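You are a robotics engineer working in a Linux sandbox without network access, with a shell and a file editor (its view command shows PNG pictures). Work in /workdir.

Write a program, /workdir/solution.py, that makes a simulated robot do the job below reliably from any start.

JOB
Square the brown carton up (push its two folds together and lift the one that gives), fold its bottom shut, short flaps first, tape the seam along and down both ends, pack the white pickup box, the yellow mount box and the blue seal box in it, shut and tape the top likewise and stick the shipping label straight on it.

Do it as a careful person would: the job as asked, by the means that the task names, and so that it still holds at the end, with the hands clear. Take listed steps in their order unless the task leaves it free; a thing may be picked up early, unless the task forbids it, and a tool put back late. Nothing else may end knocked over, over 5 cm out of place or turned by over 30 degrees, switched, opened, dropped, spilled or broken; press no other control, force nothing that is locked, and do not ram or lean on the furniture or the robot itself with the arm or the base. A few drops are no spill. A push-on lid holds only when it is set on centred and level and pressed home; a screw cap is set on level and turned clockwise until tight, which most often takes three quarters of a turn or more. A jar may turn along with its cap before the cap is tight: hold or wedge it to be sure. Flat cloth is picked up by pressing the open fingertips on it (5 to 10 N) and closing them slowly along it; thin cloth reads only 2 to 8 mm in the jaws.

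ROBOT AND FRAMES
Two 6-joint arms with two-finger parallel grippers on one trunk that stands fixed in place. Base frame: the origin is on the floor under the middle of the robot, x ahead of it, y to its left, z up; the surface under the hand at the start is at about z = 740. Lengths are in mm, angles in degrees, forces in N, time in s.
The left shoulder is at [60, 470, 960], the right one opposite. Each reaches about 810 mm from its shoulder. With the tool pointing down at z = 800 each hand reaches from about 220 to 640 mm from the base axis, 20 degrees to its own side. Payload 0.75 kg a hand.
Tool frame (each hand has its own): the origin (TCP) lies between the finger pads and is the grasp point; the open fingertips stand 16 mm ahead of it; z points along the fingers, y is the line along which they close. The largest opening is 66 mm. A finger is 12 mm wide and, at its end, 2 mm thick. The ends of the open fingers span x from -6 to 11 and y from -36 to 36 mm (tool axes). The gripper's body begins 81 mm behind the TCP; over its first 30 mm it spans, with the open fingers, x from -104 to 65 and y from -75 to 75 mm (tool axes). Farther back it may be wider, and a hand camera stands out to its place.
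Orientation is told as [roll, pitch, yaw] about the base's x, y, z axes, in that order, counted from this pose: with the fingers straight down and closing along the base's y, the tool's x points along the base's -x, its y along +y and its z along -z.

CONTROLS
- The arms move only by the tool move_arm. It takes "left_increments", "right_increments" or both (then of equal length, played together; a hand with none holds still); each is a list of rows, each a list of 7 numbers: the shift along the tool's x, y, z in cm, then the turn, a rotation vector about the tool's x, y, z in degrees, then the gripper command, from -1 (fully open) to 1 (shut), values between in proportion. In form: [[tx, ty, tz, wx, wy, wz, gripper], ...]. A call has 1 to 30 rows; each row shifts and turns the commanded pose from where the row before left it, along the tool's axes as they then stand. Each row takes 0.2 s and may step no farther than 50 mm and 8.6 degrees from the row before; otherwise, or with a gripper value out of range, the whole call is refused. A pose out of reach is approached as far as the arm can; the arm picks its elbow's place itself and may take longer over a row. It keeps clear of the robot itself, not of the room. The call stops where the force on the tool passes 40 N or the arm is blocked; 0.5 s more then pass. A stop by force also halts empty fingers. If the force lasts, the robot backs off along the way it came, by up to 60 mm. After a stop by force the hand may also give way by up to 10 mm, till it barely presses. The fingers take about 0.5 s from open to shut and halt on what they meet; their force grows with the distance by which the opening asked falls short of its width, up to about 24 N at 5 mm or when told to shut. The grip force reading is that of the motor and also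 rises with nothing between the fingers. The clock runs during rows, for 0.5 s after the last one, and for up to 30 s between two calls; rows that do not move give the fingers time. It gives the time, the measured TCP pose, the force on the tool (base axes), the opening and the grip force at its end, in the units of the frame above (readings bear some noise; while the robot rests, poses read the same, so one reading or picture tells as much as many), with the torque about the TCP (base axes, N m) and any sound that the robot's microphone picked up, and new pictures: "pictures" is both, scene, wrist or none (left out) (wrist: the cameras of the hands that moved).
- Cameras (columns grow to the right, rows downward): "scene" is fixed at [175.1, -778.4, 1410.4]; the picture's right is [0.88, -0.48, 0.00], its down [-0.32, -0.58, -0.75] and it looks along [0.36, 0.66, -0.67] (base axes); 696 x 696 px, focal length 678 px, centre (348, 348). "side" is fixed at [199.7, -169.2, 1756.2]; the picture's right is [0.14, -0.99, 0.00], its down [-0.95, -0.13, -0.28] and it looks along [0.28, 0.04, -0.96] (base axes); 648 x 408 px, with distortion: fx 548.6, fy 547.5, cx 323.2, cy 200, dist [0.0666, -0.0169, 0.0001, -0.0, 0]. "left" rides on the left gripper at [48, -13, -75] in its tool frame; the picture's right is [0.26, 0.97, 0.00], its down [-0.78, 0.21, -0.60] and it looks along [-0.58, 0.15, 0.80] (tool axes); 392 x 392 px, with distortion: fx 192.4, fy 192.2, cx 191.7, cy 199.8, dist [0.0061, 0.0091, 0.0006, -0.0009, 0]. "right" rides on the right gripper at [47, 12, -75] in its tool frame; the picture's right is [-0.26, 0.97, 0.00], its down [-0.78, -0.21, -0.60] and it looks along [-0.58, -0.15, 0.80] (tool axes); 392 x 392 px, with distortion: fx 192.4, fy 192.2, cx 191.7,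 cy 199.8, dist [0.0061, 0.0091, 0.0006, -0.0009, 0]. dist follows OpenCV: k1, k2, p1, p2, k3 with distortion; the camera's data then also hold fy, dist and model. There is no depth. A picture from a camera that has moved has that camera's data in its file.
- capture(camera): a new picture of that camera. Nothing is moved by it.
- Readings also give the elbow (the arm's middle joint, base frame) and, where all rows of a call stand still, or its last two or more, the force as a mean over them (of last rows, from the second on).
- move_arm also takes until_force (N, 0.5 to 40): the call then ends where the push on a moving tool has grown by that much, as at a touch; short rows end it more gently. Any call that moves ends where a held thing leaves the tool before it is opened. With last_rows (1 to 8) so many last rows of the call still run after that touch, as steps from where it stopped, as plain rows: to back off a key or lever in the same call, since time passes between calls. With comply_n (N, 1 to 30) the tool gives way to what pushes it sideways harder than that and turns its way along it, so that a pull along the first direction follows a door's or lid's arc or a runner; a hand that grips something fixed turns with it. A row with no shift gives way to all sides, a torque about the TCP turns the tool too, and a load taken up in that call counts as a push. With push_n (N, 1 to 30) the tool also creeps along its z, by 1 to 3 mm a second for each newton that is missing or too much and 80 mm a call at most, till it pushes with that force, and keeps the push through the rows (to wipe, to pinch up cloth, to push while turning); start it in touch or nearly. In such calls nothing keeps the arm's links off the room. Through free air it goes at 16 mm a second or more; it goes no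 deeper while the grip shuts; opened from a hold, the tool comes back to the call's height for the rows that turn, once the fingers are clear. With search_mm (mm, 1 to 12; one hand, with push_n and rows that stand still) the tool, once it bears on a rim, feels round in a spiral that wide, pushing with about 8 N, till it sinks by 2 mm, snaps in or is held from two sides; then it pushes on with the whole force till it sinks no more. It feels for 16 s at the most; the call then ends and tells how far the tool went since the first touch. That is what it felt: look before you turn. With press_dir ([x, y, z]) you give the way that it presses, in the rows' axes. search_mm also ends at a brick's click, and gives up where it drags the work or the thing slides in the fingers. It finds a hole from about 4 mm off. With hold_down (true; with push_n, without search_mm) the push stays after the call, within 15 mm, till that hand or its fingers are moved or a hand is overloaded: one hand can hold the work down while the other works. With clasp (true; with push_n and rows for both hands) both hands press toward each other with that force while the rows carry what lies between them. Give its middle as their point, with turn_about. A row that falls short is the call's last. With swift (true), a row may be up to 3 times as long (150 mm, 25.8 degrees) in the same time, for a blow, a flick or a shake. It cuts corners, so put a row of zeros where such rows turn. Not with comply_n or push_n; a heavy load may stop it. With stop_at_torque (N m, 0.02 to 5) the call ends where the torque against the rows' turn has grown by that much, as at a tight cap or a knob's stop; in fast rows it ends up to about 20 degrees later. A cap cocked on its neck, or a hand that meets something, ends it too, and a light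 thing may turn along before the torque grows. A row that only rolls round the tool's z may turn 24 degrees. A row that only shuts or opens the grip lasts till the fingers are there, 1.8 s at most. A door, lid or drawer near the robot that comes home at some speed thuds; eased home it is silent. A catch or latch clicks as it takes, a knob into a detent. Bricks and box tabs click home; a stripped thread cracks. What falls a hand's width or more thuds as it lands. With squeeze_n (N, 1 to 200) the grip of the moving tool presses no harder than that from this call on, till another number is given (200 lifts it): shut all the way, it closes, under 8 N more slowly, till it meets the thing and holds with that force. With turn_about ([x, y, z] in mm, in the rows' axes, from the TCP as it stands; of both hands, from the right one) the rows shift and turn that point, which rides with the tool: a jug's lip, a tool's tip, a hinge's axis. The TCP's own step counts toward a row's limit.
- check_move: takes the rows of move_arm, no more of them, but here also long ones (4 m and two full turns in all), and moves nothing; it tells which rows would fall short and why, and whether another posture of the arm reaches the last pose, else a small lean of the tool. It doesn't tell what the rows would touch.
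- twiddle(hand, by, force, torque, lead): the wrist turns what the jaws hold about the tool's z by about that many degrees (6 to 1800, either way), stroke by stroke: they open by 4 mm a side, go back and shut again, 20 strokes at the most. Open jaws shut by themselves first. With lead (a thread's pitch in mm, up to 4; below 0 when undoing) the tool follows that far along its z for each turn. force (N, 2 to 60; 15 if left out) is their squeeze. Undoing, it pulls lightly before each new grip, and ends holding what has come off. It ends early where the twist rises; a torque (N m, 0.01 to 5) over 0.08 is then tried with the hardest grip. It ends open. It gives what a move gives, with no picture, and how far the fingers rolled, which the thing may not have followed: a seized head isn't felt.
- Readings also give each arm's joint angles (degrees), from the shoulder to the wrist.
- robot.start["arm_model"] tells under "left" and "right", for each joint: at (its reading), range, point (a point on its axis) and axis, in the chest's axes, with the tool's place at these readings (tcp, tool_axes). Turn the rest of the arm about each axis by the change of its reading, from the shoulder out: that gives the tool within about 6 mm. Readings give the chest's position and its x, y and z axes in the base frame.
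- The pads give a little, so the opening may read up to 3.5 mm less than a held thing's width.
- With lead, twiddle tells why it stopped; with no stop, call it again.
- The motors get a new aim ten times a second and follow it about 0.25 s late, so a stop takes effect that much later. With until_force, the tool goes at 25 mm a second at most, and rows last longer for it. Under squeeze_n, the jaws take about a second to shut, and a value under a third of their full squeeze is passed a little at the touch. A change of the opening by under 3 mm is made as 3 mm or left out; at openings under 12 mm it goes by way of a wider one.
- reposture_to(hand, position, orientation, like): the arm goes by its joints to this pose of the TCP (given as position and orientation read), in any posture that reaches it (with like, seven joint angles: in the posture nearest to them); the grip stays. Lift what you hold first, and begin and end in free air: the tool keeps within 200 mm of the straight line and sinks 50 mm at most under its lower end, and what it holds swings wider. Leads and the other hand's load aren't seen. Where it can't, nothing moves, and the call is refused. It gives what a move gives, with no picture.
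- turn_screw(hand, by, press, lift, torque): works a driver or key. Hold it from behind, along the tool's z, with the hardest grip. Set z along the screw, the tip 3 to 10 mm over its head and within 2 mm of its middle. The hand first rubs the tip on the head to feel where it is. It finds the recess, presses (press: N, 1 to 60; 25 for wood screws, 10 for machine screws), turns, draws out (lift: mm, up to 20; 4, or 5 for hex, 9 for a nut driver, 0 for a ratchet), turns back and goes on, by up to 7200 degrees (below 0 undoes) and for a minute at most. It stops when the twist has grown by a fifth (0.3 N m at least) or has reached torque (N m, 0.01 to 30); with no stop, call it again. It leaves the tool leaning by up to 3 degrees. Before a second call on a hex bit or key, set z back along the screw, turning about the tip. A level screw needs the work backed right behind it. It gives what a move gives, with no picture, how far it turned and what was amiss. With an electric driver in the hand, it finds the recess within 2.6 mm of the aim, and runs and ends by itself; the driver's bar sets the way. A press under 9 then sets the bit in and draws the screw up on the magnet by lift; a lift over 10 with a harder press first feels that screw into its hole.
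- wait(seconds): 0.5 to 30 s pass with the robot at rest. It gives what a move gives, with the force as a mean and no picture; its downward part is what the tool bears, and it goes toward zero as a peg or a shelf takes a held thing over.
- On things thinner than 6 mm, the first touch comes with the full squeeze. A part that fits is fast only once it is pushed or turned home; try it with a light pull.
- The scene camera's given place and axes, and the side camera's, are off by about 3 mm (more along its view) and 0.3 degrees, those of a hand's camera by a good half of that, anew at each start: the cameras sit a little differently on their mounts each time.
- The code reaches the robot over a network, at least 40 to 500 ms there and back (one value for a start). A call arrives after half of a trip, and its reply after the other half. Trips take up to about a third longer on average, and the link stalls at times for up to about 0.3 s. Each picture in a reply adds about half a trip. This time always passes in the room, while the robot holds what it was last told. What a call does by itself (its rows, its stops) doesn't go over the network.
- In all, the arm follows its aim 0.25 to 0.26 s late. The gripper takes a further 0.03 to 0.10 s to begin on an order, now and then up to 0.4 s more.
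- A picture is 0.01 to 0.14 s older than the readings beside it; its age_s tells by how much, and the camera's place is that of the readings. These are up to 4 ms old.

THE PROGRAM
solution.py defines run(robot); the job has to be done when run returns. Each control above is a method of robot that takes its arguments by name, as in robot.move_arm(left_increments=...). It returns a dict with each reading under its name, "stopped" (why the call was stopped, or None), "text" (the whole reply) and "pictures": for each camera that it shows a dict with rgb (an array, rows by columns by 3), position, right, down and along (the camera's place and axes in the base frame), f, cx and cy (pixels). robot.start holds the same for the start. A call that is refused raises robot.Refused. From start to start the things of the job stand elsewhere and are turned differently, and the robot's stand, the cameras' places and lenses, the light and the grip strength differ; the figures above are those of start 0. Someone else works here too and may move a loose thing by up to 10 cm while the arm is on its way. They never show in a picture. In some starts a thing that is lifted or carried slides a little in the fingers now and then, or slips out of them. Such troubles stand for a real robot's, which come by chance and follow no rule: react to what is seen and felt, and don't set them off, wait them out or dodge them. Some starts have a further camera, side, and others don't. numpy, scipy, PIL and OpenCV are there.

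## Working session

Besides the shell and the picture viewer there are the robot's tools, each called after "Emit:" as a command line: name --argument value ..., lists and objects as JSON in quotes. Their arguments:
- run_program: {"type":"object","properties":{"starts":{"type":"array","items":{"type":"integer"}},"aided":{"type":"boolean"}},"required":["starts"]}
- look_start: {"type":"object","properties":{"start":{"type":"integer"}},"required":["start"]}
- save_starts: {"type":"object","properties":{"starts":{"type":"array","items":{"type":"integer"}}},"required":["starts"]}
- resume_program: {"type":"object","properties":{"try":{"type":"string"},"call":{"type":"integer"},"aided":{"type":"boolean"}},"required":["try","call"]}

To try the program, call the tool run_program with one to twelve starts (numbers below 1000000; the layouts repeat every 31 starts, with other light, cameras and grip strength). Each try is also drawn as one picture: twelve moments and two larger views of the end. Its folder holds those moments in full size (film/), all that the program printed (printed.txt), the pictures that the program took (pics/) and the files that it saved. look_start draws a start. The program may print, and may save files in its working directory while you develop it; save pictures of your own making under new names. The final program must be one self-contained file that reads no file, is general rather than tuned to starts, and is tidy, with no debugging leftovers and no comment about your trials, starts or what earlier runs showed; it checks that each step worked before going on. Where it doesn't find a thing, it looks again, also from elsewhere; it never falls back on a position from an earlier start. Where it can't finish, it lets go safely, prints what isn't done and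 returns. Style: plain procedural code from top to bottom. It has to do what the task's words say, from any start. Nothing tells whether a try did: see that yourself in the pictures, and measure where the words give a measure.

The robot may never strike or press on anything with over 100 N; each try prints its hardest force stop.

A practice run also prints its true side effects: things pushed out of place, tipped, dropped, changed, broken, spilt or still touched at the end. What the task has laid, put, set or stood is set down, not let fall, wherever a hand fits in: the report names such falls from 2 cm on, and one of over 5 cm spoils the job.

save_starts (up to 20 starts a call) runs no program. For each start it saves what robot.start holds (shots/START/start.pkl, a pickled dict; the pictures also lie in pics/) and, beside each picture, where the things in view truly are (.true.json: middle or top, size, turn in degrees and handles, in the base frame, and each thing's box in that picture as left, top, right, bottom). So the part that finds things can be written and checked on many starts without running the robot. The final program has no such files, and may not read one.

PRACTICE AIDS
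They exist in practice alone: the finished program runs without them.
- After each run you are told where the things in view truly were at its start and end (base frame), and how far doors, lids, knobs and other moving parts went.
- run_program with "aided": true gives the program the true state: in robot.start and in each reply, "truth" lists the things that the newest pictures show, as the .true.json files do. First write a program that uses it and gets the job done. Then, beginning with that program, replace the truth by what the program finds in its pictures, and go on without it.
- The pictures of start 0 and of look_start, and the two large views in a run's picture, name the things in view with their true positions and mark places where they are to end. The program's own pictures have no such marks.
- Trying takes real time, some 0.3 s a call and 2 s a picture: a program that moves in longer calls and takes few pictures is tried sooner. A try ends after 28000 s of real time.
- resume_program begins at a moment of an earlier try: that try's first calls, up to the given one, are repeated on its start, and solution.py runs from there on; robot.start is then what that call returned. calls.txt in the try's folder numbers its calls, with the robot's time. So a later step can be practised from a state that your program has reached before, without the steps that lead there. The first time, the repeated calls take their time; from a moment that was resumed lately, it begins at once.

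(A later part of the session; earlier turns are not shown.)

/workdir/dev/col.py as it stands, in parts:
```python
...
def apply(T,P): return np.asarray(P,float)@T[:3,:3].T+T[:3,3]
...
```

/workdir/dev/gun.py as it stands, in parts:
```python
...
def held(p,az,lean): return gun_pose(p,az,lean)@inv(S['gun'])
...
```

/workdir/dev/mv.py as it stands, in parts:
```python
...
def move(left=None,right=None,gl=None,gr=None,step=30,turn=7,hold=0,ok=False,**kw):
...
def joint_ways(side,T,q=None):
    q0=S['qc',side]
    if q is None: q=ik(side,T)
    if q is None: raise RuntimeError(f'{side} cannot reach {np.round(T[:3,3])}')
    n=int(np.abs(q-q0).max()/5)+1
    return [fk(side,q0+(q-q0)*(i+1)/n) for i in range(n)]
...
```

```bash
cd /workdir; cat solution.py; cat dev/kt.py; cat dev/gun.py
```

```text
import sys; sys.path.insert(0,'/workdir/dev')
from kt import *
S['resume']='046'
@guard
def run(robot):
    K=carton_truth() if not DRY else pose([365,4.9,866.3],rz(-90)@rx(-90)); G=seam(K)
    move(**{s:shifted(S['cmd',s],[0,-SG[s]*60,60]) for s in SIDES}); jmove(right=tool('right',(330,-330,1050)))
    P=lambda G,z=0:G@place((-45,76.7,55+z),(.35,0,-1),(0,-1,0),at=PAD)
    jmove(left=P(G,70),gl=0); goto(left=P(G,35)); move(left=P(G),step=12); move(gl=1,hold=3,squeeze_n=15)
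    H=pose([385,-5,G[2,3]],rz(45))
    move(left=[P(blend(G,H,t),6) for t in np.linspace(0,1,10)]+[P(H,-4)],turn=4,step=12); K=look('turned'); G=seam(K) if not DRY else H
    def R(a,off=0,N=0):
        r=long_point(-1,25,a,55,off); return loaded('right',fork(G,r[0]+27,r[1]-19,r[2]),G[:3,:3]@[0,N*np.cos(np.radians(a)),-N*np.sin(np.radians(a))])
    jmove(right=shifted(R(25,25),[0,0,40]),gr=-1); goto(right=R(25,15)); look('near')
    move(right=[R(a,0,(a-25)/5) for a in range(25,56,10)],step=10,turn=3); look('half')
    move(right=[R(a,0,6) for a in (65,75,85)]+[R(90,0,13)],step=10,turn=3); look('down')
    move(gl=0,hold=2,squeeze_n=200); move(left=P(G,50))
    def L(a,off=0,N=0): return loaded('left',G@tip('left',long_point(1,-5,a,52,off),40,-90,0),G[:3,:3]@[0,-N*np.cos(np.radians(a)),-N*np.sin(np.radians(a))])
    move(left=shifted(L(0,25),[0,0,50]),gl=1); goto(left=L(0,12)); look('near')
    move(left=[L(a,0,1+a/15) for a in range(0,46,15)],step=10,turn=3); look('half')
    move(left=[L(a,0,5) for a in (60,75)]+[L(90,0,12)],step=10,turn=3); K=look('down'); G=seam(K) if not DRY else H
    move(right=[fork(G,55,-39,8),fork(G,55,0,8)],step=8); look('over')
    move(right=loaded('right',fork(G,55,0,3.5),[0,0,-14]),step=8)
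    move(left=G@tip('left',(-5,70,80),40,-90,0)); look('held')
    Gn=pose(np.array([549.,230,769])+BIAS,rz(-78)); T=Gn@pose([-52,-20,-7.],np.diag([1.,-1,-1]))
    move(left=shifted(S['cmd','left'],[0,80,40]),gl=-1); jmove(left=shifted(T,[0,0,200])); goto(left=shifted(T,[0,0,50])); goto(left=T,step=12)
    move(gl=1,hold=3); move(left=shifted(T,[0,0,60]),step=10)
    S['gun']=pose([0,0,0],ry(-38)@np.diag([1.,-1,-1]))@pose([52,20,0]); S['solids']=[solid(G[:3,3]-[0,0,88],(228,158,184),G[:3,:3]),PLATFORM]
    move(left=shifted(T,[-60,60,330]),step=20); look('gun')
    move(left=joint_ways('left',held(apply(G,(-60,170,40)),45,0)),step=20,turn=5)
    move(left=held(apply(G,(-175,100,40)),45,0),step=20,turn=5)
    move(left=held(apply(G,(-175,0,20)),45,0),step=20,turn=5); look('ready')
    if not DRY: gun_in_tool()
from gun import *
Z=np.array([0,0,1.])
def carton_truth(cam='scene'):
    """frame at the tube's centre: x=u, y=v (to the top flaps), z=w (front to back wall)"""
    snap(cam); t=S['truth']; th=np.radians(next((t['brown carton %s wall'%n]['now'] for n in ('left','right') if 'brown carton %s wall'%n in t),S.get('theta',85))); S['theta']=np.degrees(th)
    e=np.array([np.cos(th),0,np.sin(th)]); n=np.array([-e[2],0,e[0]]); X=np.array([1.,0,0]); Y=np.array([0,1.,0])
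    mid={'front':-75*e-1.75*Z,'back':75*e+1.75*Z,'left':-110*X+1.75*n,'right':110*X-1.75*n}; A=[];B=[]
    for k,m in mid.items():
        w=t.get('brown carton' if k=='front' else f'brown carton {k} wall')
        if w: A.append(m); B.append(w['centre'])
        for end,s in (('bottom',-1),('top',1)):
            w=t.get(f'brown carton {k} {end} flap')
            if w: A.append(m+s*Y*(47 if k in('left','right') else 50.5)); B.append(w['pivot'])
    A=np.array(A);B=np.array(B,float)+BIAS; R,res=Rot.align_vectors(B-B.mean(0),A-A.mean(0)); R=R.as_matrix()
    K=pose(B.mean(0)-R@A.mean(0),R); print('K',K[:3,3],'u',R[:,0].round(2).tolist(),'v',R[:,1].round(2).tolist(),'res %.1f'%(res/len(A)**.5),'theta %.1f'%S['theta']); return K
def level(K):
    """frame at the carton's centre with x along it (to the robot's right) and z up"""
    u=K[:3,0]*(1 if K[1,0]<0 else -1); return pose(K[:3,3],rz(np.degrees(np.arctan2(u[1],u[0]))))
def clasp_pose(side,F,phi,out,cone=35,up=0):
    """open fingertips on an end wall; F: x along the carton; phi: where the hand stands round that axis (0 = above)"""
    s=SG[side]; r=rx(phi)@Z; z=-s*np.cos(np.radians(cone))*np.array([1.,0,0])-np.sin(np.radians(cone))*r
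    y=np.cross(r,[1.,0,0])*-s
    return F@place([s*(113.5+out),0,up],z,y,at=(-2.5,0,16))
def tip_over(K,sign,h1,to=None,yaw=None,N=10,look=False):
    F=level(K); a=-45*sign
    def P(F,phi,out,N=0): return {s:loaded(s,clasp_pose(s,F,phi,out),-SG[s]*N*F[:3,0],at=(-2.5,0,16)) for s in SIDES}
    jmove(**{s:shifted(T,[0,0,90]) for s,T in P(F,a,45).items()},gl=-1,gr=-1); goto(**P(F,a,22)); show('near')
    move(**P(F,a,0),step=8); move(**P(F,a,0,N),step=5); show('clasp'); carton_truth()
    G=pose(F[:3,3] if to is None else [*to,0],F[:3,:3] if yaw is None else rz(yaw)); G[2,3]=740+h1
    top=740+175
    ways=[P(pose([*F[:2,3],z],F[:3,:3]),a,0,N) for z in np.linspace(F[2,3],top,4)[1:]]
    for t in np.linspace(0,1,16)[1:]:
        M=blend(F,G,t); M[2,3]=top; ways.append(P(M,a+90*sign*t,0,N))
    for i in range(0,18,3 if look else 18):
        move(**{s:[w[s] for w in ways[i:i+(3 if look else 18)]] for s in SIDES},step=15,turn=8); show('turned'); carton_truth()
    move(**P(G,-a,0,N),step=8); show('down'); carton_truth()
    move(**P(G,-a,25),step=6); move(**{s:shifted(T,[0,0,100]) for s,T in P(G,-a,50).items()}); return carton_truth()
PAD=(3.5,0,10)
def flap_pinch(side,K,tilt,back=0,end=-1,deep=18,theta=None,w=-15):
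    """pads on the middle of a short flap; tilt: 90 = tool along the tube"""
    th=np.radians(theta or S['theta']); e=np.array([np.cos(th),0,np.sin(th)]); n=np.array([e[2],0,-e[0]]); t=np.radians(tilt)
    z=-end*np.array([0,1.,0])*np.sin(t)-e*np.cos(t); p=np.array([SG[side]*111.75,end*(122-deep),0])-z*back+e*w
    return K@place(p,z,-n*-end,at=PAD)
HALF={'front':50.5,'back':50.5,'left':47.,'right':47.}
def walls(theta):
    c,s=np.cos(np.radians(theta)),np.sin(np.radians(theta)); d=150*np.array([c,0,s]); a=-(d+[220,0,0])/2; b=a+[220,0,0]
    return {'front':(pose(a),220),'right':(pose(b,ry(-theta)),150),'back':(pose(b+d,ry(180)),220),'left':(pose(a+d,ry(180-theta)),150)}
def carton_solids(K,theta=90,flaps={},skip=()):
    out=[]
    for n,(F,L) in walls(theta).items():
        if n not in skip: out.append((inv(K@F@pose([L/2,0,-1.75])),np.array([L/2,HALF[n],1.75])))
        for end,s in (('B',-1),('T',1)):
            if n+end not in skip: out.append((inv(K@F@pose([0,s*HALF[n],0],rx(s*flaps.get(n+end,0)))@pose([L/2,s*37.5,-1.75])),np.array([L/2-3,37.5,1.75])))
    return out
def face(K):
    """frame on the upper opening at the long flaps' hinges: x along the seam to the robot's right, z up"""
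    F=level(K); F[2,3]+=50.5; return F
def short_tip(side,F,a,r=55,tilt=None,off=0):
    s=SG[side]; t=np.radians(40-15*min(a,90)/90 if tilt is None else tilt); a=np.radians(a)
    p=np.array([s*110,0,-3.5])+r*np.array([-s*np.sin(a),0,np.cos(a)])+(4.5+off)*np.array([s*np.cos(a),0,np.sin(a)])
    return F@place(p,[-s*np.sin(t),0,-np.cos(t)],[-1,0,0])
def long_point(sy,x,a,r=58,off=0):
    a=np.radians(a); return np.array([x,sy*75,0])+r*np.array([0,-sy*np.sin(a),np.cos(a)])+(4.5+off)*np.array([0,sy*np.cos(a),np.sin(a)])
def upper(side,T,opening,skip=14):
    P=np.vstack([BODY,fingers(opening)]); return apply(T,P[P[:,2]<16-skip])
def arm_pts(side,q):
    T,p,a=chain(side,q); return np.linspace(p[2],p[3],10)
def orient(side,tips,solids,opening=0,pref=None,at=(3.5,0,16),tilts=range(0,75,10),skip=14,others=None,cap=12):
    """one orientation for all tip places; solids: one list per place"""
    best=[]
    for tilt in tilts:
        for az in (range(0,360,20) if tilt else [0]):
            for roll in range(0,360,30):
                R=rz(az)@ry(-tilt)@DOWN@rz(roll); Ts=[pose(p-R@at,R) for p in tips]; qs=[]
                for T in Ts:
                    q=ik(side,T,qs[-1] if qs else None); qs.append(q)
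                    if margin(q)<8 or abs(q[4])<12: break
                else:
                    c=min(gap(upper(side,T,opening,skip),[*s,PLATFORM]) for T,s in zip(Ts,solids))
                    best.append((min(c,cap)+min(min(map(margin,qs)),30)/10+(pref(R) if pref else 0),c,tilt,az,roll,R))
    best.sort(key=lambda b:-b[0]); print(side,'orient',np.round(best[0][:5],1)); return best[0][5]
def hands_gap(A,B,oa=0,ob=0):
    from scipy.spatial import cKDTree
    return cKDTree(apply(A,np.vstack([BODY,fingers(oa)]))).query(apply(B,np.vstack([BODY,fingers(ob)])))[0].min()
def straddle(a,rho,yi,o,r=50,tilt=45,off=0,yaw=0,s=1,sy=1):
    """in the face frame: inner fingertip on the short flap at end s, outer finger outside the long flap on side sy"""
    t=np.radians(tilt); a=np.radians(a); R=rz(yaw*s*sy)@axes([-s*np.sin(t),0,-np.cos(t)],[0,-s,0])@rz(-rho*s*sy)
    p=np.array([s*110,sy*yi,-3.5])+r*np.array([-s*np.sin(a),0,np.cos(a)])+(4.5+off)*np.array([s*np.cos(a),0,np.sin(a)])
    return pose(p-R@[7,s*sy*(o/2+1),16],R)
def seam(K):
    """frame on the upper opening: x along the seam away from the robot's right, y to its left"""
    F=face(K); return F if F[0,0]+F[1,0]>0 else F@pose([0,0,0],rz(180))
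def fork(G,x,y,z,rel=55,tilt=45): return G@tip('right',(x,y,z),tilt,rel,0,at=(9.5,0,16))
def look(t): show(t); K=carton_truth(); carton(); return K
def seq(W,**k): return move(**{s:[w[s] for w in W] for s in W[0]},**k)
DRY='dry' in os.getcwd()
from mv import *
ROLLER=np.array([141.5,-50.5,0.])
def gun_in_tool():
    snap('scene'); t=S['truth']['red tape gun']; I=inv(S['T','left'])
    c=apply(I,np.array(t['centre'])+BIAS); h=apply(I,np.array(t['handles'][0])+BIAS); d=c-h
    a=np.degrees(np.arctan2(d[2],d[0])); b=np.degrees(np.arctan2(-d[1],np.hypot(d[0],d[2])))-np.degrees(np.arctan2(18,93))
    print('gun pitch %.1f inplane %.1f'%(a,b),'handle',h)
    R=ry(-a)@np.diag([1.,-1,-1])@rz(b)
    S['gun']=pose(h-R@[-93,-18,0],R); return S['gun']
def gun_pose(p,az,lean):
    """gun frame with roller centre at p, travelling toward az, handle leading by lean"""
    R=rz(az)@np.column_stack([[0,0,-1.],[-1.,0,0],[0,1.,0]])@rz(lean)
    return pose(np.array(p,float)-R@ROLLER,R)
def held(p,az,lean): return gun_pose(p,az,lean)@inv(S['gun'])
def roller(): return apply(S['T','left']@S['gun'],ROLLER)
```

```bash
cd /workdir; cat dev/base.py; cat dev/mv.py
```

```text
import numpy as np, cv2, json, pickle, os
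from scipy.spatial.transform import Rotation as Rot
SIDES=('left','right')
SG={'left':-1.0,'right':1.0}
SH={'left':np.array([60.,470.,960.]),'right':np.array([60.,-470.,960.])}
DOWN=np.diag([-1.,1.,-1.])
LIM=np.array([[-175,175],[-104,70],[2,178],[-175,175],[-105,126],[-175,175]],float)
def rx(a): return Rot.from_euler('x',a,degrees=True).as_matrix()
def ry(a): return Rot.from_euler('y',a,degrees=True).as_matrix()
def rz(a): return Rot.from_euler('z',a,degrees=True).as_matrix()
def unit(v):
    v=np.asarray(v,float); return v/np.linalg.norm(v)
def pose(p,R=np.eye(3)):
    T=np.eye(4); T[:3,:3]=R; T[:3,3]=p; return T
def inv(T): return pose(-T[:3,:3].T@T[:3,3],T[:3,:3].T)
def from_rpy(o): return Rot.from_euler('xyz',o,degrees=True).as_matrix()@DOWN
def to_rpy(R): return Rot.from_matrix(R@DOWN).as_euler('xyz',degrees=True)
def rotvec(R): return Rot.from_matrix(R).as_rotvec(degrees=True)
def rotm(w): return Rot.from_rotvec(w,degrees=True).as_matrix()
def axes(z,y):
    z=unit(z); y=np.asarray(y,float); y=unit(y-z*(y@z)); return np.column_stack([np.cross(y,z),y,z])
TOOL=np.array([[0,0,1.],[0,1,0],[-1,0,0]])
HAND=199.7
def chain(side,q):
    s=SG[side]
    R1=rz(s*q[0]); R2=R1@ry(q[1]); el=SH[side]+R2@[60,0,300.]
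    R3=R2@ry(q[2]-90); wr=el+R3@[300.,0,0]
    R4=R3@rx(s*q[3]); R5=R4@ry(q[4]); R6=R5@rx(s*q[5])
    T=pose(wr+R6@[HAND,0,0],R6@TOOL)
    pts=[SH[side],SH[side],el,wr,wr,wr]
    ax=[s*R1[:,2],R1[:,1],R1[:,1],s*R3[:,0],R4[:,1],s*R5[:,0]]
    return T,np.array(pts),np.array(ax)
def fk(side,q): return chain(side,q)[0]
def jac(side,q):
    T,p,a=chain(side,q)
    return np.vstack([np.cross(a,T[:3,3]-p).T/1000,a.T])
def wrap(a): return (np.asarray(a)+180)%360-180
def ik(side,T,near=None):
    s=SG[side]
    d=T[:3,3]-HAND*T[:3,2]-SH[side]
    yaw=np.degrees(np.arctan2(d[1],d[0])); r=np.hypot(d[0],d[1]); D=np.linalg.norm(d); a=np.hypot(60,300)
    if D>=a+300-0.5: return None
    up=np.degrees(np.arctan2(d[2],r))+np.degrees(np.arccos(np.clip((a*a+D*D-300**2)/(2*a*D),-1,1)))
    q2=np.degrees(np.arctan2(300,60))-up
    ex,ez=a*np.cos(np.radians(up)),a*np.sin(np.radians(up))
    pitch=-np.degrees(np.arctan2(d[2]-ez,r-ex))
    q3=pitch+90-q2
    M=(rz(yaw)@ry(pitch)).T@T[:3,:3]@TOOL.T
    b=np.degrees(np.arccos(np.clip(M[0,0],-1,1)))
    a4=np.degrees(np.arctan2(M[1,0],-M[2,0])); a6=np.degrees(np.arctan2(M[0,1],M[0,2]))
    c=[np.array([s*yaw,q2,q3,s*a4,b,s*a6]),np.array([s*yaw,q2,q3,s*wrap(a4+180),-b,s*wrap(a6+180)])]
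    if near is None: return c[0] if abs(c[0][3])<125 else c[1]
    for q in c:
        q[3]=near[3]+wrap(q[3]-near[3]); q[5]=near[5]+wrap(q[5]-near[5])
    return min(c,key=lambda q:np.abs(q-near).sum())
def margin(q): return -99 if q is None else float(np.minimum(q-LIM[:,0],LIM[:,1]-q).min())
def q6(r,side):
    q=r[side+'_joint angles']; return np.array([q[0],q[1],q[3],q[4],q[5],q[6]],float)
def read_pose(r,side): return pose(r[side+'_position'],from_rpy(r[side+'_orientation']))
def blend(A,B,t): return pose(A[:3,3]+(B[:3,3]-A[:3,3])*t,A[:3,:3]@rotm(rotvec(A[:3,:3].T@B[:3,:3])*t))
def project(cam,P):
    d=np.atleast_2d(P)-cam['position']
    z=d@cam['along']; x=d@cam['right']/z; y=d@cam['down']/z
    if 'dist' in cam:
        k1,k2,p1,p2,k3=cam['dist']; r2=x*x+y*y; g=1+r2*(k1+r2*(k2+r2*k3))
        x,y=x*g+2*p1*x*y+p2*(r2+2*x*x),y*g+p1*(r2+2*y*y)+2*p2*x*y
    return np.column_stack([cam['cx']+cam['f']*x,cam['cy']+cam.get('fy',cam['f'])*y])
def rays(cam,px):
    px=np.atleast_2d(np.asarray(px,float))
    K=np.array([[cam['f'],0,cam['cx']],[0,cam.get('fy',cam['f']),cam['cy']],[0,0,1]])
    n=cv2.undistortPoints(px.reshape(-1,1,2),K,np.asarray(cam.get('dist',np.zeros(5)),float)).reshape(-1,2)
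    return n[:,:1]*cam['right']+n[:,1:]*cam['down']+cam['along']
def on_plane(cam,px,z):
    d=rays(cam,px); return cam['position']+d*((z-cam['position'][2])/d[:,2:3])
def load_cam(path):
    from PIL import Image
    c=json.load(open(path+'.json'))
    for k in ('position','right','down','along','dist'):
        if k in c: c[k]=np.array(c[k],float)
    c['rgb']=np.array(Image.open(path+'.png').convert('RGB')); return c
from col import *
S={}
LOG=[]
OFFS={5:([0.1,0.03,0.2,-0.35,0.07,-2.0],[-1.37,0.07,0.1,4.68,-0.15,-1.75]),10:([-1.33,-0.75,1.25,2.5,1.45,-0.4],[-0.24,-0.42,0.74,2.34,-1.99,0.89])}
try: START=int(os.getcwd().split('start')[-1].split('_')[0])
except ValueError: START=10
OFF={s:np.array(o) for s,o in zip(SIDES,OFFS.get(START%31,OFFS[10]))}
def note(r):
    for s in SIDES:
        if s+'_position' in r:
            S['Tr',s]=read_pose(r,s); q=ik(s,S['Tr',s],q6(r,s)); q=q6(r,s) if q is None or np.abs(q-q6(r,s)).max()>1.5 else q
            S['q',s]=q+OFF[s]; S['T',s]=fk(s,S['q',s]); S['F',s]=np.array(r[s+'_force']); S['M',s]=np.array(r[s+'_torque']); S['open',s]=r[s+'_opening']
    if r.get('truth'): S['truth']={t['name']:t for t in r['truth']}
    if 'clock' in r: S['clock']=r['clock']
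    return r
def init(robot,grip=None):
    S['robot']=robot; note(robot.start)
    if any(('T',s) not in S for s in SIDES): note(robot.wait(seconds=0.5))
    for s in SIDES:
        resync(s); S['grip',s]=-1.0 if S['open',s]>62 else 1.0
    if S.get('resume'):
        import glob
        L=pickle.load(open(sorted(glob.glob(f"/workdir/runs/{S['resume']}*"))[-1]+'/log.pkl','rb')); t=robot.start.get('clock',S['clock']-0.5)
        LOG.extend(l for l in L if l['r']['clock']<=t+0.05); l=LOG[-1]
        if not l['r']['stopped']:
            for s in SIDES:
                S["raw",s]=l["cmd"][s].copy(); S['qc',s]=ik(s,S['raw',s],S['q',s])+OFF[s]; S['cmd',s]=fk(s,S['qc',s])
        for s in SIDES: S['grip',s]=l.get('grip',{}).get(s,S['grip',s])
def resync(s):
    S['cmd',s]=S['T',s].copy(); S['qc',s]=S['q',s].copy(); S['raw',s]=S['Tr',s].copy()
def path(A,ways,step,turn):
    out=[]
    for B in ways:
        n=max(1,int(np.ceil(max(np.linalg.norm(B[:3,3]-A[:3,3])/step,np.linalg.norm(rotvec(A[:3,:3].T@B[:3,:3]))/turn))))
        out+=[blend(A,B,(i+1)/n) for i in range(n)]; A=B
    return out
class Halt(Exception): pass
def move(left=None,right=None,gl=None,gr=None,step=30,turn=7,hold=0,ok=False,**kw):
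    goals={'left':left,'right':right}; g={'left':gl,'right':gr}; P={}
    for s in SIDES:
        if g[s] is not None: S['grip',s]=g[s]
        if goals[s] is not None or g[s] is not None:
            w=goals[s] if goals[s] is not None else [S['cmd',s]]
            if isinstance(w,np.ndarray): w=[w]
            P[s]=path(S['cmd',s],w,step,turn)
    n=max(len(p) for p in P.values())+hold
    for s in P: P[s]=P[s]+[P[s][-1]]*(n-len(P[s]))
    for i in range(0,n,30):
        args={}
        for s in P:
            rows=[]
            for B in P[s][i:i+30]:
                q=ik(s,B,S['qc',s])
                if q is None or margin(q-OFF[s])<0: raise RuntimeError(f'{s} cannot reach {np.round(B[:3,3])} {q}')
                S['qc',s]=q; raw=fk(s,q-OFF[s]); D=inv(S['raw',s])@raw; S['raw',s]=raw; rows.append([*(D[:3,3]/10),*rotvec(D[:3,:3]),S['grip',s]]); S['cmd',s]=B
            args[s+'_increments']=[[float(x) for x in r] for r in rows]
        k=dict(kw)
        if i+30<n: k.pop('pictures',None)
        r=note(S['robot'].move_arm(**args,**k))
        LOG.append({'cmd':{s:S['raw',s].copy() for s in SIDES},'grip':{s:S['grip',s] for s in SIDES},'r':{k:v for k,v in r.items() if k!='pictures'}})
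        for key in r:
            if 'out of reach' in key: r['stopped']=LOG[-1]['r']['stopped']=key[:5]+str(r[key])
        if r['stopped']:
            print('STOP',r['stopped'][:110])
            for s in P: resync(s)
            if 'held thing' in r['stopped'] and S.get('again',0)<4 and not ok:
                S['again']=S.get('again',0)+1
                r=move(**{s:P[s][-1] for s in P},step=step,turn=turn,**kw); S['again']=0; return r
            if not ok and 'until_force' not in kw: raise Halt()
            break
    return r
def snap(cam):
    r=note(S['robot'].capture(camera=cam)); return r['pictures'][cam]
def wait(t): return note(S['robot'].wait(seconds=t))
def show(tag=''):
    print(tag,'t=%.1f'%S['clock'],*[f"{s[0]} p={np.round(S['T',s][:3,3])} e={np.round(S['cmd',s][:3,3]-S['T',s][:3,3])} F={np.round(S['F',s])} o={S['open',s]}" for s in SIDES])
def carton(tag=''):
    t=S.get('truth',{}); c=t.get('brown carton',{})
    print(tag,'carton',c.get('centre'),c.get('yaw'),c.get('tilt'),' '.join(n[13]+n.split()[3][0].upper()+'=%.1f'%v['now'] for n,v in sorted(t.items(),key=lambda x:x[0].split()[::-1]) if 'now' in v and (abs(v['now'])>0.4 and 'wall' not in n or 'left wall' in n or 'right wall' in n)),'back',t.get('brown carton back wall',{}).get('centre'))
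def save_log(): pickle.dump(LOG,open('log.pkl','wb'))
def tool(side,p,tilt=0,az=None,roll=0):
    """tool leaning by tilt from straight down toward azimuth az (default: away from the shoulder), then rolled"""
    p=np.asarray(p,float)
    if az is None: d=p-SH[side]; az=np.degrees(np.arctan2(d[1],d[0]))
    return pose(p,rz(az)@ry(-tilt)@DOWN@rz(roll))

def joint_ways(side,T,q=None):
    q0=S['qc',side]
    if q is None: q=ik(side,T)
    if q is None: raise RuntimeError(f'{side} cannot reach {np.round(T[:3,3])}')
    n=int(np.abs(q-q0).max()/5)+1
    return [fk(side,q0+(q-q0)*(i+1)/n) for i in range(n)]
def jmove(left=None,right=None,**kw):
    a={s:joint_ways(s,T) for s,T in (('left',left),('right',right)) if T is not None}
    return move(**a,step=45,turn=8,**kw)
def settle(n=2,tol=1.5,**goals):
    for k in range(n):
        a={}
        for s,T in goals.items():
            if np.linalg.norm(T[:3,3]-S['T',s][:3,3])>tol:
                a[s]=fk(s,S['qc',s]+ik(s,T,S['q',s])-S['q',s])
        if a: move(**a)
def goto(left=None,right=None,**kw):
    move(left=left,right=right,**kw)
    settle(**{s:(T if isinstance(T,np.ndarray) else T[-1]) for s,T in (('left',left),('right',right)) if T is not None})
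def shifted(T,d): return pose(T[:3,3]+d,T[:3,:3])
def print(*a):
    with open('log.txt','a') as f: f.write(' '.join(str(x) for x in a)+'\n')
def tip(side,p,tilt=0,az=None,roll=0,at=(0,0,16)):
    T=tool(side,p,tilt,az,roll); return shifted(T,-T[:3,:3]@np.array(at,float))

def guard(f):
    def run(robot):
        init(robot)
        try: f(robot)
        except Halt: show('halt'); snap('scene')
        except Exception:
            import traceback,sys; tb=traceback.extract_tb(sys.exc_info()[2]); print('ERROR',[(f.name,f.lineno) for f in tb[1:]],repr(sys.exc_info()[1]))
        save_log()
    return run
def lookat(side,eye,target,roll_dir):
    """tool pose whose camera is at eye and looks at target; the fingers' side of the picture leans toward roll_dir"""
    m=1 if side=='left' else -1; eye=np.array(eye,float)
    al=unit([-.58,.15*m,.8]); dn=unit(np.array([-1.,0,0])-al*(-al[0])); Rc=np.column_stack([np.cross(dn,al),dn,al])
    a=unit(np.array(target,float)-eye); d=np.array(roll_dir,float); d=unit(d-a*(d@a)); R=np.column_stack([np.cross(d,a),d,a])@Rc.T
    return pose(eye-R@[48,-13*m,-75],R)
def calib_pics(c,n=8,seed=1):
    rng=np.random.default_rng(seed); home=np.array([10,-10,90,0,90,10.])
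    move(right=joint_ways('right',None,home),step=45,turn=8)
    for side in SIDES:
        C=[]
        while len(C)<n:
            p=np.array([rng.uniform(c[0]-130,c[0]+20),c[1]-SG[side]*rng.uniform(-60,200),rng.uniform(900,1060)])
            tilt=rng.uniform(0,60); d=p-SH[side]; az=np.degrees(np.arctan2(d[1],d[0]))+rng.uniform(-50,50)
            T=tool(side,p,tilt,az,rng.uniform(-170,170)); q=ik(side,T)
            if margin(q)<10 or q[2]<25 or q[4]<20 or p[0]<280: continue
            camp=T[:3,3]+T[:3,:3]@[48,0,-75]; al=T[:3,:3]@[-.42,.12*-SG[side],.9]
            if unit(c-camp)@al<np.cos(np.radians(25)) or np.linalg.norm(c-camp)<230: continue
            C.append(q)
        for q in sorted(C,key=lambda q:q[5]):
            r=move(**{side:joint_ways(side,None,q)},step=45,turn=8,pictures='wrist'); LOG[-1]['pic']=r['pictures'][side]; LOG[-1]['side']=side
        move(**{side:joint_ways(side,None,home)},step=45,turn=8)
def place(p,z,y,at=(3.5,0,16)):
    R=axes(z,y); return pose(np.array(p,float)-R@np.array(at,float),R)
def tipat(side,at=(3.5,0,16)): return (S['T',side]@[*at,1])[:3]

KJ=np.array([70,230,350,55,200,10.])
def loaded(side,T,F,at=(3.5,0,16)):
    """command that holds the tool at T while it pushes with F at the point at"""
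    q=ik(side,T,S['qc',side]); F=np.array(F,float); M=np.cross(T[:3,:3]@np.array(at,float)/1000,F)
    return fk(side,q+np.degrees(jac(side,q).T@np.r_[F,M]/KJ))
BIAS=np.array([-2.,3.4,0])
def flat_frame():
    snap('scene'); t=S['truth']
    a=np.array(t['brown carton left wall']['pivot']); b=np.array(t['brown carton back wall']['pivot']); u=unit((b-a)*[1,1,0])
    p=a-150*u*np.cos(np.radians(t['brown carton left wall']['now']))+BIAS; p[2]=740; yaw=np.degrees(np.arctan2(u[1],u[0]))
    return pose(p,rz(yaw)),yaw

def park(side,name,to):
    t=S['truth'][name]; p=np.array(t['centre'])+BIAS; a=t['yaw']
    d=p-SH[side]; az=np.degrees(np.arctan2(d[1],d[0])); a=az+(a-az+90)%180-90
    B=lambda p,z:pose([p[0],p[1],z],rz(a)@DOWN); g='g'+side[0]
    jmove(**{side:B(p,850),g:-1}); goto(**{side:B(p,805)}); move(**{side:B(p,756)},step=10); move(**{g:1},hold=3,squeeze_n=12)
    move(**{side:[B(p,860),B(to,860)]}); move(**{side:B(to,756)},step=15); move(**{g:-1},hold=2,squeeze_n=200); move(**{side:B(to,870)})
np.set_printoptions(suppress=True,precision=1)

def hand_pts(side,T=None):
    return apply(S['T',side] if T is None else T,np.vstack([BODY,fingers(S['open',side])]))
def view(side,eye,target,solids=(),pic=True,joint=True):
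    """put that hand's camera at eye, looking at target, with the roll that has most room"""
    best=None; eye=np.array(eye,float); target=np.array(target,float)
    for a in range(-180,180,15):
        T=lookat(side,eye,target,rotm(unit(target-eye)*a)@[0,0,-1.]); q=ik(side,T)
        if margin(q)<5: continue
        c=clear(T,66,[PLATFORM,TOP,*solids]); sc=min(c,25)-abs(a)/20
        if c>8 and (best is None or sc>best[0]): best=(sc,T)
    if best is None: print('no view',eye); return
    r=(jmove if joint else move)(**{side:best[1]})
    if pic: return snap(side)
```

```bash
cd /workdir; cat dev/col.py dev/dry.py dev/mont.py; cat runs/047_start10/solution.py; cat runs/047_start10/log.txt | cut -c1-260 | tail -30; ls runs/047_start10 runs/047_start10/pics | head -40
```

```text
from base import *
def grid(lo,hi,gap=7):
    ax=[np.linspace(a,b,max(2,int(np.ceil((b-a)/gap))+1)) for a,b in zip(lo,hi)]
    P=np.array(np.meshgrid(*ax)).reshape(3,-1).T
    return P[(np.isclose(P,lo)|np.isclose(P,hi)).sum(1)>=2]
BODY=np.vstack([grid((-43,-75,-102),(27,75,-81)),grid((36,-24,-95),(62,24,-68)),grid((-123,-33,-137),(-60,33,-93)),grid((-45,-32,-170),(28,32,-102),24),grid((-28,-28,-225),(28,28,-170),28)])
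def fingers(opening):
    t=np.linspace(0,1,12)[:,None]; P=[]
    for a,b in (((-2.5,0,16),(-33,0,-50)),((9.5,0,16),(26,0,-50)),((-2.5,2,16),(-33,27,-50)),((9.5,2,16),(26,27,-50))):
        P.append(a+t*np.subtract(b,a)); P.append([[b[0],b[1],z] for z in (-58,-66,-74)])
    P=np.vstack(P)+[0,opening/2,0]
    return np.vstack([P,P*[1,-1,1]])
def apply(T,P): return np.asarray(P,float)@T[:3,:3].T+T[:3,3]
def solid(centre,size,R=np.eye(3)): return inv(pose(centre,R)),np.array(size,float)/2
def gap(P,solids):
    out=999.
    for F,h in solids:
        d=np.abs(apply(F,P))-h; out=min(out,(np.linalg.norm(np.maximum(d,0),axis=1)+np.minimum(d.max(1),0)).min())
    return out
PLATFORM=solid((-122,0,785),(600,1400,100)); TOP=solid((500,0,690),(2000,3000,100))
def clear(T,opening,solids): return gap(apply(T,np.vstack([BODY,fingers(opening)])),solids)
def things(truth,skip=()):
    return [solid(t['centre'],t['size'],rz(t['yaw'])) for n,t in truth.items() if 'centre' in t and 'size' in t and 'carton' not in n and n not in skip]
def ring(c,r,h,n=14): return np.array([[c[0]+r*np.cos(a),c[1]+r*np.sin(a),z] for a in np.linspace(0,2*np.pi,n,endpoint=False) for z in (-h,0,h)])
GUNPTS=np.vstack([ring((141.5,-50.5),12,27,8),ring((37,7.5),55,27,24),grid((-153,-31,-14),(-22,-9,14),14),grid((90,-45,-29),(135,-25,29),14)])
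def limb(side,q):
    T,p,a=chain(side,q); return np.vstack([np.linspace(p[2],p[3],16),np.linspace(p[1],p[2],12)])
def arms_gap(Tl,Tr,ol,orr,ql,qr,gun=None):
    from scipy.spatial import cKDTree
    A=np.vstack([BODY,fingers(ol)]+([] if gun is None else [apply(gun,GUNPTS)])); A=apply(Tl,A); B=apply(Tr,np.vstack([BODY,fingers(orr)])); a=limb('left',ql); b=limb('right',qr)
    d=lambda X,Y:cKDTree(X).query(Y)[0].min()
    return min(d(A,B),d(A,b)-30,d(B,a)-30,d(a,b)-60)
# dry run of solution.py against an ideal arm: dry.py START | dry.py RUNPREFIX CALL
import sys,os,glob,importlib.util
sys.path.insert(0,'/workdir/dev')
from col import *
class Mock:
    class Refused(Exception): pass
    def __init__(s,st):
        s.start=st; s.T={k:read_pose(st,k) for k in SIDES}; s.q={k:q6(st,k) for k in SIDES}; s.o={k:st[k+'_opening'] for k in SIDES}; s.t=0
    def rep(s):
        r={'stopped':None,'clock':s.t,'text':'','pictures':s.start.get('pictures',{}),'truth':s.start.get('truth')}
        for k in SIDES:
            q=s.q[k]; r.update({k+'_position':list(s.T[k][:3,3]),k+'_orientation':list(to_rpy(s.T[k][:3,:3])),k+'_joint angles':[q[0],q[1],0,*q[2:]],k+'_force':[0,0,0],k+'_mean force':[0,0,0],k+'_torque':[0,0,0],k+'_opening':s.o[k],k+'_gripper_force':0})
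        return r
    def move_arm(s,**kw):
        import mv; worst=[999,999,999]
        for i in range(max(len(kw.get(k+'_increments') or []) for k in SIDES)):
          for k in SIDES:
            for row in (kw.get(k+'_increments') or [])[i:i+1]:
                assert np.linalg.norm(row[:3])<=5.001 and (np.linalg.norm(row[3:6])<=8.6 or np.hypot(row[3],row[4])<1e-6),row
                s.T[k]=s.T[k]@pose(np.array(row[:3])*10,rotm(row[3:6])); s.q[k]=ik(k,s.T[k],s.q[k]); s.o[k]=33*(1-row[6])
                worst[0]=min(worst[0],clear(s.T[k],s.o[k],[PLATFORM]))
          q={k:s.q[k]+mv.OFF[k] for k in SIDES}; T={k:fk(k,q[k]) for k in SIDES}
          worst[1]=min(worst[1],arms_gap(T['left'],T['right'],s.o['left'],s.o['right'],q['left'],q['right'],mv.S.get('gun')))
          if mv.S.get('gun') is not None and mv.S.get('solids'): worst[2]=min(worst[2],gap(apply(T['left']@mv.S['gun'],GUNPTS),mv.S['solids']))
        if worst[0]<2 or worst[1]<22 or worst[2]<8:
            import traceback; print('line',[f.lineno for f in traceback.extract_stack() if f.filename.endswith('solution.py')],'platform %.0f arms %.0f gun %.0f'%tuple(worst))
        s.t+=0.8+0.2*max(len(kw.get(k+'_increments') or []) for k in SIDES); return s.rep()
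    def capture(s,camera): return {'pictures':{camera:None},'truth':s.start.get('truth')}
    def wait(s,seconds): return s.rep()
if len(sys.argv)==2:
    st=pickle.load(open(f'/workdir/shots/{sys.argv[1]}/start.pkl','rb')); st['truth']=[t for f in glob.glob(f'/workdir/shots/{sys.argv[1]}/pics/*.true.json') for t in json.load(open(f))['things']]
else:
    L=pickle.load(open(sorted(glob.glob(f'/workdir/runs/{sys.argv[1]}*'))[-1]+'/log.pkl','rb')); c=float(sys.argv[2]); st=dict(L[-1]['r'] if c<0 else [l for l in L if l['r']['clock']<=c+0.05][-1]['r']); st['truth']=st.get('truth') or json.load(open(sorted(glob.glob(f'/workdir/runs/{sys.argv[1]}*/pics/*scene.true.json')+glob.glob('/workdir/shots/10/pics/*scene.true.json'))[0]))['things']
os.makedirs('/tmp/dry',exist_ok=True); os.chdir('/tmp/dry'); open('log.txt','w')
sp=importlib.util.spec_from_file_location('sol','/workdir/solution.py'); m=importlib.util.module_from_spec(sp); sp.loader.exec_module(m)
R=Mock(st); m.run(R); t=open('log.txt').read()
print('DRY',t[t.find('ERROR'):][-500:] if 'ERROR' in t else 'ok %.0f s'%R.t)
import sys,glob,os
from PIL import Image, ImageDraw
# usage: mont.py run cols size pattern... ; writes /tmp/a.png
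run=sys.argv[1]; cols=int(sys.argv[2]); W=int(sys.argv[3])
if run=='last': run=sorted(glob.glob('/workdir/runs/*'))[-1]
else: run=sorted(glob.glob(f'/workdir/runs/{run}*'))[-1]
crop=None; fs=[]
for p in sys.argv[4:]:
    if p.startswith('crop='): crop=tuple(map(int,p[5:].split(','))) if p[5:] else None; continue
    fs+=[(f,crop) for f in sorted(glob.glob(f'{run}/{p}.png' if '/' in p else f'{run}/pics/{p}.png')) if not os.path.basename(f).startswith('000') or p.startswith('000')]
ims=[]
for f,c in fs:
    im=Image.open(f).convert('RGB')
    if c: im=im.crop(c)
    im=im.resize((W,int(W*im.height/im.width)),Image.LANCZOS); ImageDraw.Draw(im).text((3,3),os.path.basename(f)[:-4],fill=(255,255,0)); ims.append(im)
H=max(i.height for i in ims); rows=(len(ims)+cols-1)//cols
M=Image.new('RGB',(W*cols,H*rows))
for k,im in enumerate(ims): M.paste(im,(k%cols*W,k//cols*H))
M.save('/tmp/a.png'); print(run,len(ims),M.size)
import sys; sys.path.insert(0,'/workdir/dev')
from kt import *
S['resume']='046'
@guard
def run(robot):
    K=carton_truth() if not DRY else pose([365,4.9,866.3],rz(-90)@rx(-90)); G=seam(K)
    move(**{s:shifted(S['cmd',s],[0,-SG[s]*60,60]) for s in SIDES}); jmove(right=tool('right',(330,-330,1050)))
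    P=lambda G,z=0:G@place((0,76.7,55+z),(0,-.1,-1),(0,-1,0),at=PAD)
    jmove(left=P(G,70),gl=0); goto(left=P(G,35)); move(left=P(G),step=12); move(gl=1,hold=3,squeeze_n=10)
    H=pose([385,-5,G[2,3]],rz(45))
    move(left=[P(blend(G,H,t),6) for t in np.linspace(0,1,10)]+[P(H,-2)],turn=4,step=12); move(gl=0,hold=2,squeeze_n=200); move(left=P(H,70)); K=look('turned'); G=seam(K) if not DRY else H
    def W(a,off=0,N=0):
        l=long_point(1,0,a,55,off); r=long_point(-1,30,max(a,20),55,off)
        return {'left':loaded('left',G@tip('left',l,40,-90,0),[0,0,-N]),'right':loaded('right',fork(G,r[0]+27,r[1]-19,r[2]),[0,0,-N])}
    jmove(**{s:shifted(T,[0,0,60]) for s,T in W(0,25).items()},gl=1,gr=-1); goto(**W(0,15)); look('near')
    seq([W(a) for a in range(0,46,15)],step=10,turn=3); look('half')
    seq([W(a,0,a/15) for a in range(45,91,15)],step=10,turn=3); look('down')
    move(left=loaded('left',G@tip('left',(-5,28,4),40,-90,0),[0,0,-9]),right=[fork(G,57,-39,14),fork(G,57,0,14)],step=8); look('over')
    move(right=loaded('right',fork(G,57,0,3.5),[0,0,-12]),step=8); move(left=G@tip('left',(-5,70,80),40,-90,0)); look('held')
    Gn=pose(np.array([549.,230,769])+BIAS,rz(-78)); T=Gn@pose([-52,-20,-7.],np.diag([1.,-1,-1]))
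    move(left=shifted(S['cmd','left'],[0,80,40]),gl=-1); jmove(left=shifted(T,[0,0,200])); goto(left=shifted(T,[0,0,50])); goto(left=T,step=12)
    move(gl=1,hold=3); move(left=shifted(T,[0,0,60]),step=10); move(left=shifted(T,[-80,40,330]),step=20); look('gun')
    S['gun']=pose([0,0,0],ry(-38)@np.diag([1.,-1,-1]))@pose([52,20,0])
    move(left=joint_ways('left',held(apply(G,(-165,40,70)),45,5)),step=20,turn=5); look('ready')
    if not DRY: gun_in_tool()
K [365.    4.9 866.3] u [-0.0, -1.0, 0.0] v [0.0, -0.0, -1.0] res 0.5 theta 87.7
turned t=197.5 l p=[ 327.   48. 1048.] e=[ 0. -1.  4.] F=[-4.  8. -6.] o=32.9 r p=[ 330. -330. 1049.] e=[0. 0. 1.] F=[ 3.  1. -1.] o=65.9
K [384.5 -10.5 866.3] u [-0.72, -0.7, -0.0] v [0.0, 0.0, -1.0] res 0.5 theta 87.7
 carton [335.0, 43.0, 866.0] -136.0 90 bB=27.1 fB=-1.2 lB=79.7 rB=87.9 fT=1.1 lT=1.3 lW=87.7 rW=87.7 back [438.0, -71.0, 866.0]
near t=205.2 l p=[312.  65. 982.] e=[ 2. -2.  2.] F=[-2.  4.  0.] o=0.0 r p=[489. -43. 990.] e=[ 1. -2. 19.] F=[ 8.  5. -2.] o=65.9
K [384.5 -10.5 866.3] u [-0.72, -0.7, -0.0] v [0.0, 0.0, -1.0] res 0.5 theta 87.7
 carton [335.0, 43.0, 866.0] -136.0 90 bB=27.1 fB=-1.2 lB=79.7 rB=87.9 fT=1.1 lT=1.3 lW=87.7 rW=87.7 back [438.0, -71.0, 866.0]
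half t=207.4 l p=[334.  25. 965.] e=[16.  1.  6.] F=[-12.  14.  -0.] o=0.0 r p=[498. -42. 982.] e=[-31.  25.  -5.] F=[19.  3.  9.] o=65.1
K [403.5 -36.7 866.3] u [-0.52, -0.85, -0.0] v [0.0, 0.0, -1.0] res 0.4 theta 87.4
 carton [342.0, 3.0, 866.0] -122.0 90 bB=30.6 fB=1.4 lB=80.2 rB=88.2 bT=2.6 lT=1.3 lW=87.4 rW=87.4 back [469.0, -83.0, 866.0]
down t=209.5 l p=[345.   5. 927.] e=[17.  9. -4.] F=[-10.   7.   6.] o=0.0 r p=[471. -18. 937.] e=[-18.  12. -11.] F=[ 7.  1. 11.] o=65.9
K [424.5 -41.8 866.3] u [-0.44, -0.9, -0.0] v [0.0, 0.0, -1.0] res 0.5 theta 87.4
 carton [359.0, -8.0, 866.0] -116.0 90 bB=87.7 fB=-1.4 lB=89.5 rB=89.6 bT=3.2 fT=-3.3 lT=1.3 lW=87.4 rW=87.4 back [494.0, -82.0, 866.0]
over t=211.7 l p=[343.  11. 922.] e=[ 9.  7. -5.] F=[-3.  0.  3.] o=0.0 r p=[448.  10. 945.] e=[-22.  15.   4.] F=[13.  6.  2.] o=65.9
K [425.6 -38.6 866.3] u [-0.26, -0.97, -0.0] v [0.0, 0.0, -1.0] res 0.5 theta 87.4
 carton [354.0, -19.0, 866.0] -105.0 90 bB=78.3 lB=88.4 rB=89.4 fT=0.7 lT=1.3 lW=87.4 rW=87.4 back [501.0, -65.0, 866.0]
held t=214.8 l p=[ 327.   42. 1003.] e=[-2.  1.  6.] F=[ 6. -9. -1.] o=0.0 r p=[442.  14. 935.] e=[-18.   5. -24.] F=[ 5. -1. 15.] o=65.9
K [425.5 -37.6 866.3] u [-0.26, -0.97, -0.0] v [0.0, 0.0, -1.0] res 0.4 theta 87.4
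 carton [354.0, -18.0, 866.0] -105.0 90 bB=90.3 fB=1.0 lB=90.0 rB=90.0 fT=1.0 lT=1.3 lW=87.4 rW=87.4 back [501.0, -64.0, 866.0]
gun t=234.0 l p=[ 439.  319. 1078.] e=[-2.  1. 14.] F=[ 2. -1. -9.] o=21.7 r p=[441.  14. 935.] e=[-17.   5. -24.] F=[ 3. -2. 14.] o=65.9
K [424.  -37.4 866.2] u [-0.26, -0.97, -0.0] v [0.0, 0.0, -1.0] res 0.5 theta 87.6
 carton [353.0, -18.0, 866.0] -105.0 90 bB=90.3 fB=1.0 lB=90.0 rB=90.0 fT=1.6 lT=1.3 lW=87.6 rW=87.6 back [499.0, -63.0, 866.0]
STOP stopped in row 22 (left hand): the arm was blocked; the commanded pose is now the measured one
halt t=238.9 l p=[ 446.  123. 1130.] e=[0. 0. 0.] F=[ 0. -3. -0.] o=21.7 r p=[448.   7. 935.] e=[-24.  12. -23.] F=[-6. -5.  0.] o=65.9
runs/047_start10:
calls.txt
film
film.png
log.pkl
log.txt
pics
printed.txt
solution.py

runs/047_start10/pics:
141_scene.json
141_scene.png
142_scene.json
142_scene.png
158_scene.json
158_scene.png
163_scene.json
163_scene.png
165_scene.json
165_scene.png
167_scene.json
167_scene.png
169_scene.json
169_scene.png
172_scene.json
172_scene.png
184_scene.json
184_scene.png
186_scene.json
186_scene.png
```

```bash
cd /workdir; sed -i 's/G@place((-45,76.7,55+z),(.35,0,-1),(0,-1,0),at=PAD)/G@place((-25,76.7,55+z),(.2,-.1,-1),(0,-1,0),at=PAD)/; s/jmove(left=P(G,70),gl=0)/jmove(left=P(G,55),gl=0)/' solution.py; python3 dev/dry.py 046 -1
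```

```text
DRY ERROR [('run', 9), ('jmove', 94), ('joint_ways', 90)] RuntimeError('left cannot reach [ 287.  -25. 1036.]')
```

```bash
cd /workdir; sed -i 's/G@place((-25,76.7,55+z),(.2,-.1,-1),(0,-1,0),at=PAD)/G@place((-35,76.7,55+z),(-.1,-.1,-1),(0,-1,0),at=PAD)/' solution.py; python3 dev/dry.py 046 -1
```

```text
line [21] platform 127 arms 12 gun 999
line [22] platform 223 arms 1 gun 999
line [23] platform 211 arms 3 gun 999
line [24] platform 140 arms 3 gun 999
line [30] platform 303 arms 10 gun 14
DRY ok 89 s
```

```bash
cd /workdir; sed -i "s/G@tip('left',long_point(1,-5,a,52,off),40,-90,0)/G@tip('left',long_point(1,-25,a,50,off),52,-90,0)/; s/G@tip('left',(-5,70,80),40,-90,0)/G@tip('left',(-25,90,60),52,-90,0)/" solution.py; python3 dev/dry.py 046 -1
```

```text
line [30] platform 303 arms 10 gun 14
DRY ok 92 s
```

```bash
cd /workdir; python3 - <<'E'
import re
s=open('solution.py').read()
i=s.index("    move(left=joint_ways('left',held(apply(G,(-60")
s=s[:i]
open('solution.py','w').write(s)
E
python3 dev/dry.py 046 -1
```

```text
DRY ok 78 s
```

Emit:
resume_program --try "046_start10" --call 107 --aided true

```text
start 10: the program ran to its end; ended at 241 s after 46 calls; force stops 0; side effects: pack carton back bottom is still touched; pack gun is still touched; picture: runs/048_start10/film.png
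truly, at the start (base frame, mm): white pickup box middle [309.0, -508.0, 757.0], turned -71.0 degrees; brown carton inside top [344.0, -109.0, 818.0], turned -87.0 degrees; yellow mount box middle [366.0, 218.0, 760.0], turned 34.0 degrees; blue seal box middle [341.0, 96.0, 755.0], turned -35.0 degrees; shipping label middle [568.0, -398.0, 815.0], turned -95.0 degrees; brown carton left bottom flap middle [302.0, -76.0, 748.0], turned to 0.0 degrees (shut 90.0, open 0.0); brown carton left wall middle [387.0, -72.0, 748.0], turned to 2.0 degrees (shut 90.0, open 0.0); brown carton front bottom flap middle [300.0, -111.0, 742.0], turned to 0.0 degrees (shut 90.0, open 0.0); brown carton left top flap middle [471.0, -67.0, 748.0], turned to 0.0 degrees (shut 90.0, open 0.0); brown carton front top flap middle [477.0, -102.0, 742.0], turned to 0.0 degrees (shut 90.0, open 0.0); brown carton back wall middle [396.0, -256.0, 751.0], turned to 178.0 degrees (shut 90.0, open 0.0); brown carton back bottom flap middle [307.0, -261.0, 751.0], turned to 0.0 degrees (shut 90.0, open 0.0); brown carton back top flap middle [484.0, -252.0, 751.0], turned to 0.0 degrees (shut 90.0, open 0.0); label feeder middle [594.0, -400.0, 777.0], turned -95.0 degrees; red tape gun middle [549.0, 230.0, 769.0], turned -78.0 degrees
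truly, at the end (base frame, mm): brown carton middle [353.0, 7.0, 867.0], turned -126.0 degrees; white pickup box middle [309.0, -508.0, 757.0], turned -71.0 degrees; brown carton inside top [415.0, -39.0, 910.0], turned -126.0 degrees; yellow mount box middle [366.0, 218.0, 760.0], turned 34.0 degrees; blue seal box middle [297.0, 326.0, 755.0], turned -35.0 degrees; shipping label middle [568.0, -398.0, 815.0], turned -95.0 degrees; brown carton left bottom flap middle [456.0, 19.0, 912.0], turned to 90.0 degrees (shut 90.0, open 0.0); brown carton back bottom flap middle [443.0, -66.0, 916.0], turned to 90.3 degrees (shut 90.0, open 0.0); red tape gun middle [496.0, 291.0, 1071.0], turned -79.0 degrees; brown carton left wall middle [479.0, 49.0, 865.0], turned to 87.5 degrees (shut 90.0, open 0.0); brown carton back wall middle [473.0, -89.0, 865.0], turned to 92.5 degrees (shut 90.0, open 0.0); brown carton front bottom flap middle [355.0, 6.0, 955.0], turned to 1.5 degrees (shut 90.0, open 0.0); brown carton right bottom flap middle [372.0, -102.0, 912.0], turned to 90.0 degrees (shut 90.0, open 0.0); brown carton left top flap middle [478.0, 49.0, 781.0], turned to 1.3 degrees (shut 90.0, open 0.0); brown carton back top flap middle [465.0, -83.0, 777.0], turned to 13.4 degrees (shut 90.0, open 0.0); brown carton right wall middle [347.0, -131.0, 866.0], turned to 87.5 degrees (shut 90.0, open 0.0)
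truly, parts that move: brown carton left bottom flap turns from 90 (shut) to 0 (open) degrees: 0 at the start, 0 to 90 on the way, 90 at the end; brown carton left wall turns from 90 (shut) to 0 (open) degrees: 2 at the start, 2 to 87.7 on the way, 87.5 at the end; brown carton front bottom flap turns from 90 (shut) to 0 (open) degrees: 0 at the start, -3.3 to 14.3 on the way, 1.5 at the end; brown carton left top flap turns from 90 (shut) to 0 (open) degrees: 0 at the start, 0 to 1.3 on the way, 1.3 at the end; brown carton front top flap turns from 90 (shut) to 0 (open) degrees: 0 at the start, -5 to 2.3 on the way, -0.3 at the end; brown carton back wall turns from 90 (shut) to 0 (open) degrees: 178 at the start, 92.3 to 178 on the way, 92.5 at the end; brown carton back bottom flap turns from 90 (shut) to 0 (open) degrees: 0 at the start, 0 to 90.3 on the way, 90.3 at the end; brown carton back top flap turns from 90 (shut) to 0 (open) degrees: 0 at the start, -1.1 to 18.6 on the way, 13.4 at the end
```

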